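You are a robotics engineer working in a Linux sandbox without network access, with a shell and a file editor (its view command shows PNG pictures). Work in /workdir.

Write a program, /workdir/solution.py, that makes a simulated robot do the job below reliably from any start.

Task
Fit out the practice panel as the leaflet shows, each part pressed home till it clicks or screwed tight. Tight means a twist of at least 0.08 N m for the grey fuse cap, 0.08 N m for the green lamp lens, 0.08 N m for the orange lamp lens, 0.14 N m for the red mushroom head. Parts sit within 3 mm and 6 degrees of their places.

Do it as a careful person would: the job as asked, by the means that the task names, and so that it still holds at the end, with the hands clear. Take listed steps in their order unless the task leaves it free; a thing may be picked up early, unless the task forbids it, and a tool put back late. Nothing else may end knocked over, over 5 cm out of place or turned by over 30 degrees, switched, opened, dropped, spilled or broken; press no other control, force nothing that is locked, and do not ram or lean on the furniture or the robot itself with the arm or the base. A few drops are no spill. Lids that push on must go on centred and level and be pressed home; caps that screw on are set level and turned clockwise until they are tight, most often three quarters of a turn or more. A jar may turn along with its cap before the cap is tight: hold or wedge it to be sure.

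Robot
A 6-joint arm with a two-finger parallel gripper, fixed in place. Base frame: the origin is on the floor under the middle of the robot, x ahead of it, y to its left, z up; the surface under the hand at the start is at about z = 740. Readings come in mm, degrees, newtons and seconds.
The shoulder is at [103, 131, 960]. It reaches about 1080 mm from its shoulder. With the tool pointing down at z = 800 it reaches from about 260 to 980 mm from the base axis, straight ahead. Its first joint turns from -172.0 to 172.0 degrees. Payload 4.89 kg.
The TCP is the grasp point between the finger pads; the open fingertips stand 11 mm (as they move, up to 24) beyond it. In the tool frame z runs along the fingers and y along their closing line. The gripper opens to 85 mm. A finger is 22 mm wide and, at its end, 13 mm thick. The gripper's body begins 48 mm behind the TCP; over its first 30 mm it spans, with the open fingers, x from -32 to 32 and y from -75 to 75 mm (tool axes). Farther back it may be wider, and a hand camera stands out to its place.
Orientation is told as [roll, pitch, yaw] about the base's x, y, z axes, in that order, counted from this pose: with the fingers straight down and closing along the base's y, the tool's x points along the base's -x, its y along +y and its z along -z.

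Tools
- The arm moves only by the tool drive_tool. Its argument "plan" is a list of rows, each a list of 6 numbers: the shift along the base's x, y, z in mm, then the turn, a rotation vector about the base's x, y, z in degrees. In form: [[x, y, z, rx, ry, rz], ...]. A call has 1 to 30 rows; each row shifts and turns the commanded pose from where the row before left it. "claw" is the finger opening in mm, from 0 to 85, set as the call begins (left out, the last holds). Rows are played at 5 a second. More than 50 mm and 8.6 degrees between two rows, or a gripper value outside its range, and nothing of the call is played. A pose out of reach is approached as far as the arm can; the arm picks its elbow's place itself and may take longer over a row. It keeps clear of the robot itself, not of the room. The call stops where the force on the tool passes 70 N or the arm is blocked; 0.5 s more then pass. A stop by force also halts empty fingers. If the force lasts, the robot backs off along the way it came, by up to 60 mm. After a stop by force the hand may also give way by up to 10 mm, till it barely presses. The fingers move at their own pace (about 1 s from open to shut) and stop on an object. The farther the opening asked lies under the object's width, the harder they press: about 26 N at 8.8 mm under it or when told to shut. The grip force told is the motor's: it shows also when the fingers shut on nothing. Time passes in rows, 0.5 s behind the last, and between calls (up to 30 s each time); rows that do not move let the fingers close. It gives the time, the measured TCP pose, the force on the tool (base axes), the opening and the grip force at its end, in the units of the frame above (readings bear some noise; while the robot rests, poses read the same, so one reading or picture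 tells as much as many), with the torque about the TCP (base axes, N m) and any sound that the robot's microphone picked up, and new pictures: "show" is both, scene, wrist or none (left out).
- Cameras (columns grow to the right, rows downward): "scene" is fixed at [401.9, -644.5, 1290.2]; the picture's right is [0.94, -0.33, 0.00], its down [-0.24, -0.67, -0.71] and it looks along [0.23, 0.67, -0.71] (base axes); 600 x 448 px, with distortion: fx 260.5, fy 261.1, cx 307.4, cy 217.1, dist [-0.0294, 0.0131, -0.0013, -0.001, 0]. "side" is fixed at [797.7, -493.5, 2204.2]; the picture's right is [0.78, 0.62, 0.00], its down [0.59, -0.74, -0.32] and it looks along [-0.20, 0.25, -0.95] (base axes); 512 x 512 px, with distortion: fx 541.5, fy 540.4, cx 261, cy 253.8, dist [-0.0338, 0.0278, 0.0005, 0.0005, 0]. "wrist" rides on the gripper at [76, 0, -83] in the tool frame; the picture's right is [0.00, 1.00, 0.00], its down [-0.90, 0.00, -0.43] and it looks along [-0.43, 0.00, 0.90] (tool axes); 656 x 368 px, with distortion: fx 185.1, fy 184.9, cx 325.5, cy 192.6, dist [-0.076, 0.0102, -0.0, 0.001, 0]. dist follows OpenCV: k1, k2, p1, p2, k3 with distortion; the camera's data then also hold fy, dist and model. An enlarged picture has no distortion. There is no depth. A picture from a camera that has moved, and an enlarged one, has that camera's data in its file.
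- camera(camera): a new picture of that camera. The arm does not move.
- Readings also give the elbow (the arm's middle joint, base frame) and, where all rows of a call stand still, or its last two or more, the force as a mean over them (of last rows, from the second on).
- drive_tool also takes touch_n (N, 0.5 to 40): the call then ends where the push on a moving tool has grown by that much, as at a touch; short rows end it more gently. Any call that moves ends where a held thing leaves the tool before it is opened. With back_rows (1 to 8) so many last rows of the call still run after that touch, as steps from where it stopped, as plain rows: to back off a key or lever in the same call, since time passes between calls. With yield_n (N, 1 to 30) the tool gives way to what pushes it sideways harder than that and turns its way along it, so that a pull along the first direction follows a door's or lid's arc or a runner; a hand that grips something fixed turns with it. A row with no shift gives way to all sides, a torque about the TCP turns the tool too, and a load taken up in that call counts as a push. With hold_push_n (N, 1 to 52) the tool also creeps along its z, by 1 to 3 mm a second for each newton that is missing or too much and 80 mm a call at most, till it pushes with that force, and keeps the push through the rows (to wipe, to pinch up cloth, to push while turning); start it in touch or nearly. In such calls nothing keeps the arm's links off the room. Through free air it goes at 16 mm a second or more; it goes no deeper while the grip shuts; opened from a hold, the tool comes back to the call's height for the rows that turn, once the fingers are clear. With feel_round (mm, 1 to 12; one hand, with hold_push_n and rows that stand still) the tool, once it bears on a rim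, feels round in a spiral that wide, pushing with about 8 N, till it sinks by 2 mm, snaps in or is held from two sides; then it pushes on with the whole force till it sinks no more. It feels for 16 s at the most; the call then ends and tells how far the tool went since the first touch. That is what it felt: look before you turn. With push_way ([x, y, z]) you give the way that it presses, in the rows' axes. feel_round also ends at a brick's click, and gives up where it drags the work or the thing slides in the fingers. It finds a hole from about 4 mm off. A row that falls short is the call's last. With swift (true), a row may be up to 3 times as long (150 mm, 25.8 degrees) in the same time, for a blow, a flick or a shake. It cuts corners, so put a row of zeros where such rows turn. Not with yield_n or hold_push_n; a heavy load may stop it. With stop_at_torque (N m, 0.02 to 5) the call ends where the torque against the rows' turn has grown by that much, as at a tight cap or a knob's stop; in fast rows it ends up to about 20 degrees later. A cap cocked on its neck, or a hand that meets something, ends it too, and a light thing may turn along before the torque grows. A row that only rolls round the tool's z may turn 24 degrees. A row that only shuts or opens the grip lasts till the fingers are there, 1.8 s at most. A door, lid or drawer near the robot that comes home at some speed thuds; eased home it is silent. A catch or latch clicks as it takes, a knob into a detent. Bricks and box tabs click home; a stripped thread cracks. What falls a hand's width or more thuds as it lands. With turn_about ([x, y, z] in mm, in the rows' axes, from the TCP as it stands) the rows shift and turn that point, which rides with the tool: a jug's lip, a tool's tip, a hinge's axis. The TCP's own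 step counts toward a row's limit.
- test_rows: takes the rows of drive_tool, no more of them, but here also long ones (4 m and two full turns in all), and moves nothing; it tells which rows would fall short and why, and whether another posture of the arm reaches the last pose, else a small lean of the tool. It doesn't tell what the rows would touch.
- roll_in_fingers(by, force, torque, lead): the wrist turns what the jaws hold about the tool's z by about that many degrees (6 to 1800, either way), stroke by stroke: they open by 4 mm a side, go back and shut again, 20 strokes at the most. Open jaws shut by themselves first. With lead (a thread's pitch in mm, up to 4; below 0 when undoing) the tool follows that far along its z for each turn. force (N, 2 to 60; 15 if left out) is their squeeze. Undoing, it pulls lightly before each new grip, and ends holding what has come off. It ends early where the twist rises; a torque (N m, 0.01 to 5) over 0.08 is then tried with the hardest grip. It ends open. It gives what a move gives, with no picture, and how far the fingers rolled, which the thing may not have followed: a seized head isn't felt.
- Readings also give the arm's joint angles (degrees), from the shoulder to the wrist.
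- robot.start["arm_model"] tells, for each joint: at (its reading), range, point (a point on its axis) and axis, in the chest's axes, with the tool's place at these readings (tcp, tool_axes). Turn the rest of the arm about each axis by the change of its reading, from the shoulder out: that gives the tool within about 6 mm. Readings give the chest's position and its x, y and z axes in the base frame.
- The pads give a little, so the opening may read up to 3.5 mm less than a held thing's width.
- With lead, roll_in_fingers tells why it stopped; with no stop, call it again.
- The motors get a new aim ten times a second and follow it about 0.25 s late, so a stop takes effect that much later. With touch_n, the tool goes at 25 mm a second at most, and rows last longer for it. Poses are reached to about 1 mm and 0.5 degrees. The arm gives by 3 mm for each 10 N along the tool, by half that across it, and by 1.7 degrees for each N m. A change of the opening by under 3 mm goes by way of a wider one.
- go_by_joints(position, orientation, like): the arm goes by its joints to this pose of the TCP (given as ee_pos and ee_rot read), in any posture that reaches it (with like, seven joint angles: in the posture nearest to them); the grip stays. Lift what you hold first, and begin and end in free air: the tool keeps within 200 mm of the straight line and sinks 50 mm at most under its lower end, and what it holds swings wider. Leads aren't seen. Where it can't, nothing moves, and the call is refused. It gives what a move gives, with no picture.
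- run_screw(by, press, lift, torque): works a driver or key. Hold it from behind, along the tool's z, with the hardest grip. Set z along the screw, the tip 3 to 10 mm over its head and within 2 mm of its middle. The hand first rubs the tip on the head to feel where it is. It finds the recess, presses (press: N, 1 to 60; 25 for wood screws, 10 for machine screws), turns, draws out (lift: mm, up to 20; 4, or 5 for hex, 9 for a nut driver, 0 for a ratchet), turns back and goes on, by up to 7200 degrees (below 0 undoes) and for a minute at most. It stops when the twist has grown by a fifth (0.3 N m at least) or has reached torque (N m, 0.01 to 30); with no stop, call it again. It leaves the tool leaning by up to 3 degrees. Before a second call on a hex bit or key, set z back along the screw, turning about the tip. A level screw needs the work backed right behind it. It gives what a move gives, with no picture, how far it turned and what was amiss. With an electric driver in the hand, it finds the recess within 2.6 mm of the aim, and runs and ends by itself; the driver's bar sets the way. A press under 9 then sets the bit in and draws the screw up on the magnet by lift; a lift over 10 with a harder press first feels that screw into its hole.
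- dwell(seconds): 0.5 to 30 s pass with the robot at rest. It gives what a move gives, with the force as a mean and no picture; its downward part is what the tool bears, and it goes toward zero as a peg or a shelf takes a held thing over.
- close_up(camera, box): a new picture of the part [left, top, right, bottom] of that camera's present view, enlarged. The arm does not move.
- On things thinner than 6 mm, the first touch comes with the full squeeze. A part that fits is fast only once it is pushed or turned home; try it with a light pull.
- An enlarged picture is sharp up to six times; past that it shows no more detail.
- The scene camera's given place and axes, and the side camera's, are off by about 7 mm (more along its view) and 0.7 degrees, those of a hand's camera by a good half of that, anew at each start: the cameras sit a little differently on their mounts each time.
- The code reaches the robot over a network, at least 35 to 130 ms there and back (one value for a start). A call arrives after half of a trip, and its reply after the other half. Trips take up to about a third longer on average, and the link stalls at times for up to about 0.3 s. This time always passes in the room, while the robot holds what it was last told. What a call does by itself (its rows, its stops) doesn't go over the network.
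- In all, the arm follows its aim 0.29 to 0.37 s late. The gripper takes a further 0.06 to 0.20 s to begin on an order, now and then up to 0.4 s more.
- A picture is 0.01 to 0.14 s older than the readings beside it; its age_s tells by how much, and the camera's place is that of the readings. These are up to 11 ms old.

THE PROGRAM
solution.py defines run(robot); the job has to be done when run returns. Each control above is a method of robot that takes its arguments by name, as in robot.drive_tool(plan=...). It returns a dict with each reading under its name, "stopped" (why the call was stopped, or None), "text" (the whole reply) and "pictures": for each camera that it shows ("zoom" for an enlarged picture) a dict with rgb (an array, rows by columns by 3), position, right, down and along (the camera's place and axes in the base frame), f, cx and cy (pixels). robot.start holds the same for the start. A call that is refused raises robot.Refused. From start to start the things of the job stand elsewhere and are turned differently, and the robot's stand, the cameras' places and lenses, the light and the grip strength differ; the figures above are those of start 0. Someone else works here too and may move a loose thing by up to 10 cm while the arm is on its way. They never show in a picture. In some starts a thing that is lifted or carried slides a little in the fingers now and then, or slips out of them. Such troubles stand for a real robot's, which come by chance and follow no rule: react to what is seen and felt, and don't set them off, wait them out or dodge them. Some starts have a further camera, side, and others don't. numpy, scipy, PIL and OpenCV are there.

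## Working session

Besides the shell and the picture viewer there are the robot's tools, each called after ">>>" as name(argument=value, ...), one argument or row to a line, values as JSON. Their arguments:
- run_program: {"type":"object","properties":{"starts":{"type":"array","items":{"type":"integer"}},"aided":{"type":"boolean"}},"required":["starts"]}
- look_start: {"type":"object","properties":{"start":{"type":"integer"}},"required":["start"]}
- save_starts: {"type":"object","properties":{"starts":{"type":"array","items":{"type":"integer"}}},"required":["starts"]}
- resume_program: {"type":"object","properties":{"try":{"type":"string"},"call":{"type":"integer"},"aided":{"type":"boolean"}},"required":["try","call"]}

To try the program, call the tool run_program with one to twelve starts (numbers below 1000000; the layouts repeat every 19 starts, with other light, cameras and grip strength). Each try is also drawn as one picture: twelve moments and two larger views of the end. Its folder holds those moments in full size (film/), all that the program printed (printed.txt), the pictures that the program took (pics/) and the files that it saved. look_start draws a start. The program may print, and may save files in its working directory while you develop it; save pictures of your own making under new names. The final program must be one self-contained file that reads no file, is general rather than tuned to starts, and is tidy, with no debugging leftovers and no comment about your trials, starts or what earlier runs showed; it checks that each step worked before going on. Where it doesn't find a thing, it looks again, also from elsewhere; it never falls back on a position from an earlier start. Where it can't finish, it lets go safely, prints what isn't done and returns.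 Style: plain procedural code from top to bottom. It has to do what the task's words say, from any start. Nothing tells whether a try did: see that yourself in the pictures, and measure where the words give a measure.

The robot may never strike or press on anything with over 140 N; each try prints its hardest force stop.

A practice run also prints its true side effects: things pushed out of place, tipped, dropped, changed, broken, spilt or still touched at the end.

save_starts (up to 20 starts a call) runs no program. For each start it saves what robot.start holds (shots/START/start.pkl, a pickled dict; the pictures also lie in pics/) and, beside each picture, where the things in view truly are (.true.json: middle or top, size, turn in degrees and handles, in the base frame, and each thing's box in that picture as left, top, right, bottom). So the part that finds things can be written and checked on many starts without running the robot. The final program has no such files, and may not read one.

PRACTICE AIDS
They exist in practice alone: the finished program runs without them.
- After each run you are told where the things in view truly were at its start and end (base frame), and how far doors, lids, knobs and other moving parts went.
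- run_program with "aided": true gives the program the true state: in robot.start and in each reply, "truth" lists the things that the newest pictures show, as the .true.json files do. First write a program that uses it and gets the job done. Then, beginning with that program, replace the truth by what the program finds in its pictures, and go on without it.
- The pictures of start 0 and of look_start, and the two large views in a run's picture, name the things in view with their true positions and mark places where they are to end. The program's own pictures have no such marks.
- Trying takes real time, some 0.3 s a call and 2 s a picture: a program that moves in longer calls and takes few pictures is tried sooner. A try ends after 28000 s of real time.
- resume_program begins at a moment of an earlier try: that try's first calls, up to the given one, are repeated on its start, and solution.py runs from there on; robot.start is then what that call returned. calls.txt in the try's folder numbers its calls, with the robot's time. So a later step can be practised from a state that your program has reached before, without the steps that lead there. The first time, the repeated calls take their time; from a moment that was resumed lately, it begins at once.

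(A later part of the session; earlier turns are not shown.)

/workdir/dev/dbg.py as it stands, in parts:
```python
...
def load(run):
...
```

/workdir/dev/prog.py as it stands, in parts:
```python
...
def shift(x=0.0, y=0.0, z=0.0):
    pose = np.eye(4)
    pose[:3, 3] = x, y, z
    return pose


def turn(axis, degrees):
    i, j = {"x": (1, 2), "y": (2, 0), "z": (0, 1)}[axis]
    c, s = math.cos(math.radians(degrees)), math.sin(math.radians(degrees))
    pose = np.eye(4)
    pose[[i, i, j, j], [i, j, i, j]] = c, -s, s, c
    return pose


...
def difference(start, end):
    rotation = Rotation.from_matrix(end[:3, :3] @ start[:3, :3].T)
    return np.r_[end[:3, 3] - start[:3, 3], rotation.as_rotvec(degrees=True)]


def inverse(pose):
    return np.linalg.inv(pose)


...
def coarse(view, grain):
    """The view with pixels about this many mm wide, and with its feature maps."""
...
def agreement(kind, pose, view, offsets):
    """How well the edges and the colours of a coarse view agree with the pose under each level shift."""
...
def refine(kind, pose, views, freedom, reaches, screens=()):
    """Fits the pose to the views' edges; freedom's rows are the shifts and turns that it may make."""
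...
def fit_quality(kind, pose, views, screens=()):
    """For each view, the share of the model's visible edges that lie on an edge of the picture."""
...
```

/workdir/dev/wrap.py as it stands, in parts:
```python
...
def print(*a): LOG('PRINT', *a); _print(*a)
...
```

View /tmp/a.png

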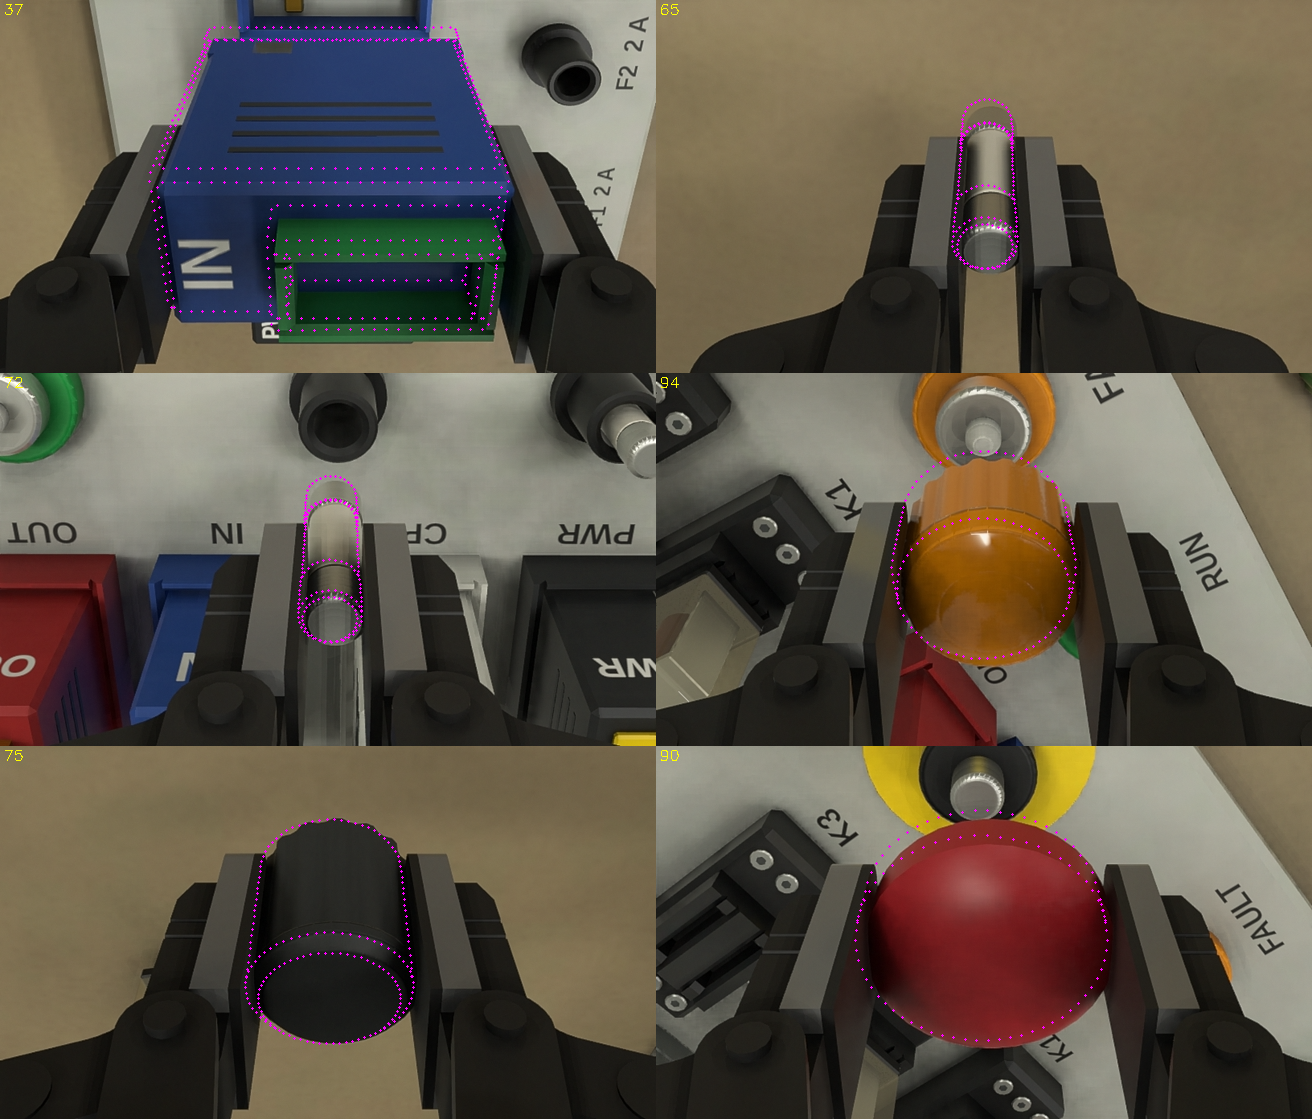

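```bash
cd /workdir; cat > dev/t10.py <<'E'
from t5 import *
def grip_in_view(kind, grip, view, screens=()):
    hand = view["hand"]
    rough, fine = coarse(view, 0.6), coarse(view, 0.3)
    along, across, pivot = np.r_[hand[:3, 2], 0, 0, 0], np.r_[hand[:3, 0], 0, 0, 0], np.r_[0, 0, 0, hand[:3, 1]]
    out=[(fit_quality(kind, hand@grip, [fine], screens)[0], hand@grip)]
    for freedom, sideways, tilts in (([along], (0,), (0,)), ([along, across, pivot], (-6, -3, 0, 3, 6), range(-24, 25, 6))):
        guesses = [hand @ shift(x, 0, z) @ turn("y", tilt) @ grip for x in sideways for z in np.arange(-15, 13, 1.5) for tilt in tilts]
        guesses.sort(key=lambda guess: -agreement(kind, guess, rough, np.zeros((1, 2))).prod())
        poses = [refine(kind, refine(kind, guess, [rough], np.array(freedom), (3,), screens), [fine], np.array(freedom), (3, 2), screens) for guess in guesses[:3]]
        out.append(max(((fit_quality(kind, p, [fine], screens)[0], p) for p in poses), key=lambda e: e[0]))
    return [(q, inverse(hand)@p) for q,p in out]
if __name__=='__main__':
  D=load(sys.argv[1]); t=time.time()
  for v in [v for v in D['views'] if 'held' in v][1::2]:
    kind,P=v['held']; g=inverse(v['hand'])@P; row=f"{v['n']:3} {kind[:9]:9}"
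    for pert in (np.eye(4),shift(z=-4),shift(2,0,-2)@turn('y',8)):
        o=grip_in_view(kind,pert@g,v); d1=difference(g,o[1][1]); d2=difference(g,o[2][1])
        row+=f" | {o[0][0]:.2f} {o[1][0]:.2f} z{d1[2]:4.1f} {o[2][0]:.2f} {d2[0]:4.1f} {d2[2]:4.1f} {d2[4]:3.0f}"
    print(row)
  print(time.time()-t)
E
python3 dev/t10.py 012_start0 > /tmp/o1 & python3 dev/t10.py 012_start3 > /tmp/o2; wait; cat /tmp/o1 /tmp/o2
```

```text
 28 power mod | 0.46 0.46 z 0.1 0.57  0.1 -1.1  -1 | 0.28 0.46 z 0.1 0.58  0.1 -1.1  -1 | 0.28 0.41 z 0.1 0.57  0.2 -1.1  -1
 36 processor | 0.51 0.54 z 0.2 0.58  0.3 -0.8  -1 | 0.24 0.54 z 0.2 0.58  0.2 -0.7  -1 | 0.22 0.37 z-1.5 0.54  2.6  2.3   3
 40 input mod | 0.45 0.49 z 0.2 0.57  1.2 -0.8   0 | 0.22 0.49 z 0.2 0.57  1.1 -0.8   0 | 0.33 0.35 z 0.2 0.59  2.7  1.8   3
 44 output mo | 0.46 0.50 z 0.3 0.58  0.5 -0.9  -0 | 0.23 0.50 z 0.3 0.58  0.5 -0.9  -0 | 0.26 0.37 z 0.0 0.58  0.5 -0.9  -0
 48 green ter | 0.67 0.67 z 0.0 0.71  1.0 -1.5  -0 | 0.24 0.67 z 0.0 0.71  1.0 -1.5  -0 | 0.40 0.47 z-2.3 0.71  0.9 -1.4  -0
 51 green ter | 0.50 0.66 z 0.6 0.71  0.9 -1.0  -1 | 0.27 0.66 z 0.6 0.71  0.9 -1.0  -1 | 0.33 0.46 z-4.0 0.71  0.9 -1.0  -1
 55 orange te | 0.69 0.69 z-0.1 0.75  0.8 -1.5  -1 | 0.40 0.69 z-0.1 0.75  0.7 -1.5  -1 | 0.38 0.51 z-4.7 0.75  0.8 -1.6  -1
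 59 relay     | 0.58 0.61 z 0.3 0.61  3.8 -3.0   2 | 0.37 0.61 z 0.3 0.61  3.8 -3.0   2 | 0.37 0.44 z-3.6 0.53  3.6 -0.5   7
 63 relay     | 0.53 0.53 z 0.0 0.60 -3.9  2.1  -4 | 0.35 0.53 z 0.0 0.60 -3.9  2.1  -4 | 0.28 0.40 z-3.5 0.59 -0.8  0.1  -1
 67 relay     | 0.53 0.60 z 0.6 0.63  0.2 -0.6  -1 | 0.33 0.60 z 0.5 0.63  0.2 -0.5  -1 | 0.36 0.43 z-4.7 0.63  0.2 -0.6  -1
 71 duct cove | 0.50 0.49 z-0.3 0.51  3.0 -2.8  -4 | 0.45 0.49 z-0.5 0.50 21.2 -1.1  -3 | 0.39 0.42 z-9.1 0.52 22.5 -1.8  -4
 75 fuse      | 0.62 0.68 z 0.5 0.69  0.2  0.3   0 | 0.45 0.68 z 0.5 0.69  0.3  0.1   0 | 0.44 0.56 z-5.2 0.69  0.2  0.3   0
 79 fuse      | 0.58 0.65 z 0.7 0.59 -25.5 11.5 -25 | 0.40 0.65 z 0.7 0.48 -26.2  1.1 -25 | 0.43 0.53 z-4.8 0.46 -24.2  2.4 -12
 83 fuse cap  | 0.55 0.60 z 0.4 0.61  1.0 -1.6  -2 | 0.24 0.60 z 0.4 0.60  0.7 -0.9  -1 | 0.43 0.43 z-5.0 0.61  1.0 -1.6  -1
 87 fuse cap  | 0.62 0.62 z 0.1 0.62  0.1 -0.5  -1 | 0.25 0.62 z 0.1 0.63  0.1 -0.4  -1 | 0.40 0.38 z-4.8 0.63  0.1 -0.5  -1
 91 mushroom  | 0.64 0.70 z-0.3 0.70 -1.3  1.0  -1 | 0.29 0.70 z-0.3 0.69 -1.1  0.9  -1 | 0.22 0.43 z-7.0 0.69 -1.4  1.1  -1
 95 orange le | 0.59 0.63 z 0.4 0.62  1.2 -3.0  -7 | 0.36 0.64 z 0.4 0.65  0.1  0.9   3 | 0.35 0.45 z-4.2 0.64  0.6 -1.1  -3
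 98 orange le | 0.60 0.60 z-0.1 0.67  0.4 -2.3  -9 | 0.40 0.60 z-0.1 0.67  0.5 -2.4  -9 | 0.48 0.52 z-4.5 0.60 -0.8  1.4   1
102 green len | 0.62 0.62 z 0.3 0.66  0.3 -2.3 -10 | 0.39 0.62 z 0.3 0.66  0.5 -2.4 -10 | 0.41 0.52 z-4.6 0.66  0.3 -2.3 -10
48.70846128463745
 29 power mod | 0.29 0.56 z 5.7 0.60 -0.4  5.5  -1 | 0.24 0.55 z 5.7 0.60 -0.3  5.5  -1 | 0.20 0.45 z 5.8 0.60 -0.4  5.5  -1
 33 processor | 0.54 0.54 z-0.1 0.61 -0.1 -0.4  -1 | 0.28 0.54 z-0.1 0.61 -0.1 -0.4  -1 | 0.24 0.41 z 0.2 0.61 -0.1 -0.4  -1
 37 input mod | 0.24 0.55 z 3.9 0.63 -0.2  3.4  -1 | 0.23 0.55 z 3.9 0.62 -0.2  3.4  -1 | 0.23 0.28 z 3.5 0.53  1.7  3.2   1
 41 output mo | 0.41 0.61 z 0.6 0.68 -0.1  0.2  -0 | 0.27 0.61 z 0.6 0.68 -0.1  0.2  -0 | 0.32 0.38 z 0.9 0.68 -0.1  0.2  -0
 45 green ter | 0.82 0.81 z-0.0 0.82  0.2 -0.3  -0 | 0.35 0.81 z-0.0 0.82  0.2 -0.4  -0 | 0.28 0.47 z-4.3 0.82  0.2 -0.4  -0
 49 orange te | 0.32 0.71 z 6.4 0.84 -0.4  8.1  -5 | 0.32 0.71 z 6.4 0.85 -0.3  8.1  -5 | 0.28 0.45 z 1.7 0.85 -0.3  8.1  -5
 52 orange te | 0.47 0.81 z 2.0 0.87  1.2  2.9   8 | 0.34 0.81 z 2.0 0.87  1.2  2.9   8 | 0.56 0.62 z-4.6 0.86  1.1  3.0   8
 55 orange te | 0.75 0.81 z 0.3 0.81  0.2 -0.1  -0 | 0.47 0.81 z 0.3 0.81  0.2 -0.1  -0 | 0.35 0.56 z-3.9 0.82  0.2 -0.1  -0
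 59 relay     | 0.61 0.61 z-0.1 0.37 19.5 -5.1  29 | 0.41 0.61 z-0.1 0.37 19.5 -4.4  30 | 0.30 0.42 z-5.3 0.38 21.8 -7.1  35
 63 relay     | 0.54 0.64 z 0.5 0.65 -0.0  0.2  -0 | 0.35 0.63 z 0.4 0.65 -0.0  0.2  -1 | 0.36 0.40 z-2.9 0.65 -0.0  0.2  -0
 67 relay     | 0.54 0.63 z 0.5 0.63  0.0  0.2  -0 | 0.36 0.63 z 0.5 0.63  0.1  0.2  -0 | 0.34 0.44 z-4.5 0.63  0.0  0.2  -0
 71 duct cove | 0.64 0.68 z-0.9 0.72  2.7 -1.3  -0 | 0.57 0.68 z-0.9 0.72  2.9 -1.3  -0 | 0.36 0.45 z-8.0 0.72  2.9 -1.3  -0
 75 mushroom  | 0.79 0.80 z-0.1 0.87 -0.1 -0.3  -1 | 0.32 0.80 z-0.1 0.87 -0.1 -0.3  -1 | 0.24 0.49 z-5.7 0.87 -0.1 -0.3  -1
 79 orange le | 0.77 0.77 z 0.0 0.76  0.1 -0.0   1 | 0.38 0.77 z 0.0 0.81 -0.1 -0.1  -1 | 0.44 0.50 z-5.3 0.81 -0.1 -0.1  -1
 83 green len | 0.69 0.73 z-0.3 0.75  0.3 -0.5   1 | 0.34 0.73 z-0.3 0.75  0.3 -0.5   1 | 0.38 0.53 z-4.4 0.70  0.2 -2.2 -10
37.36201190948486
```

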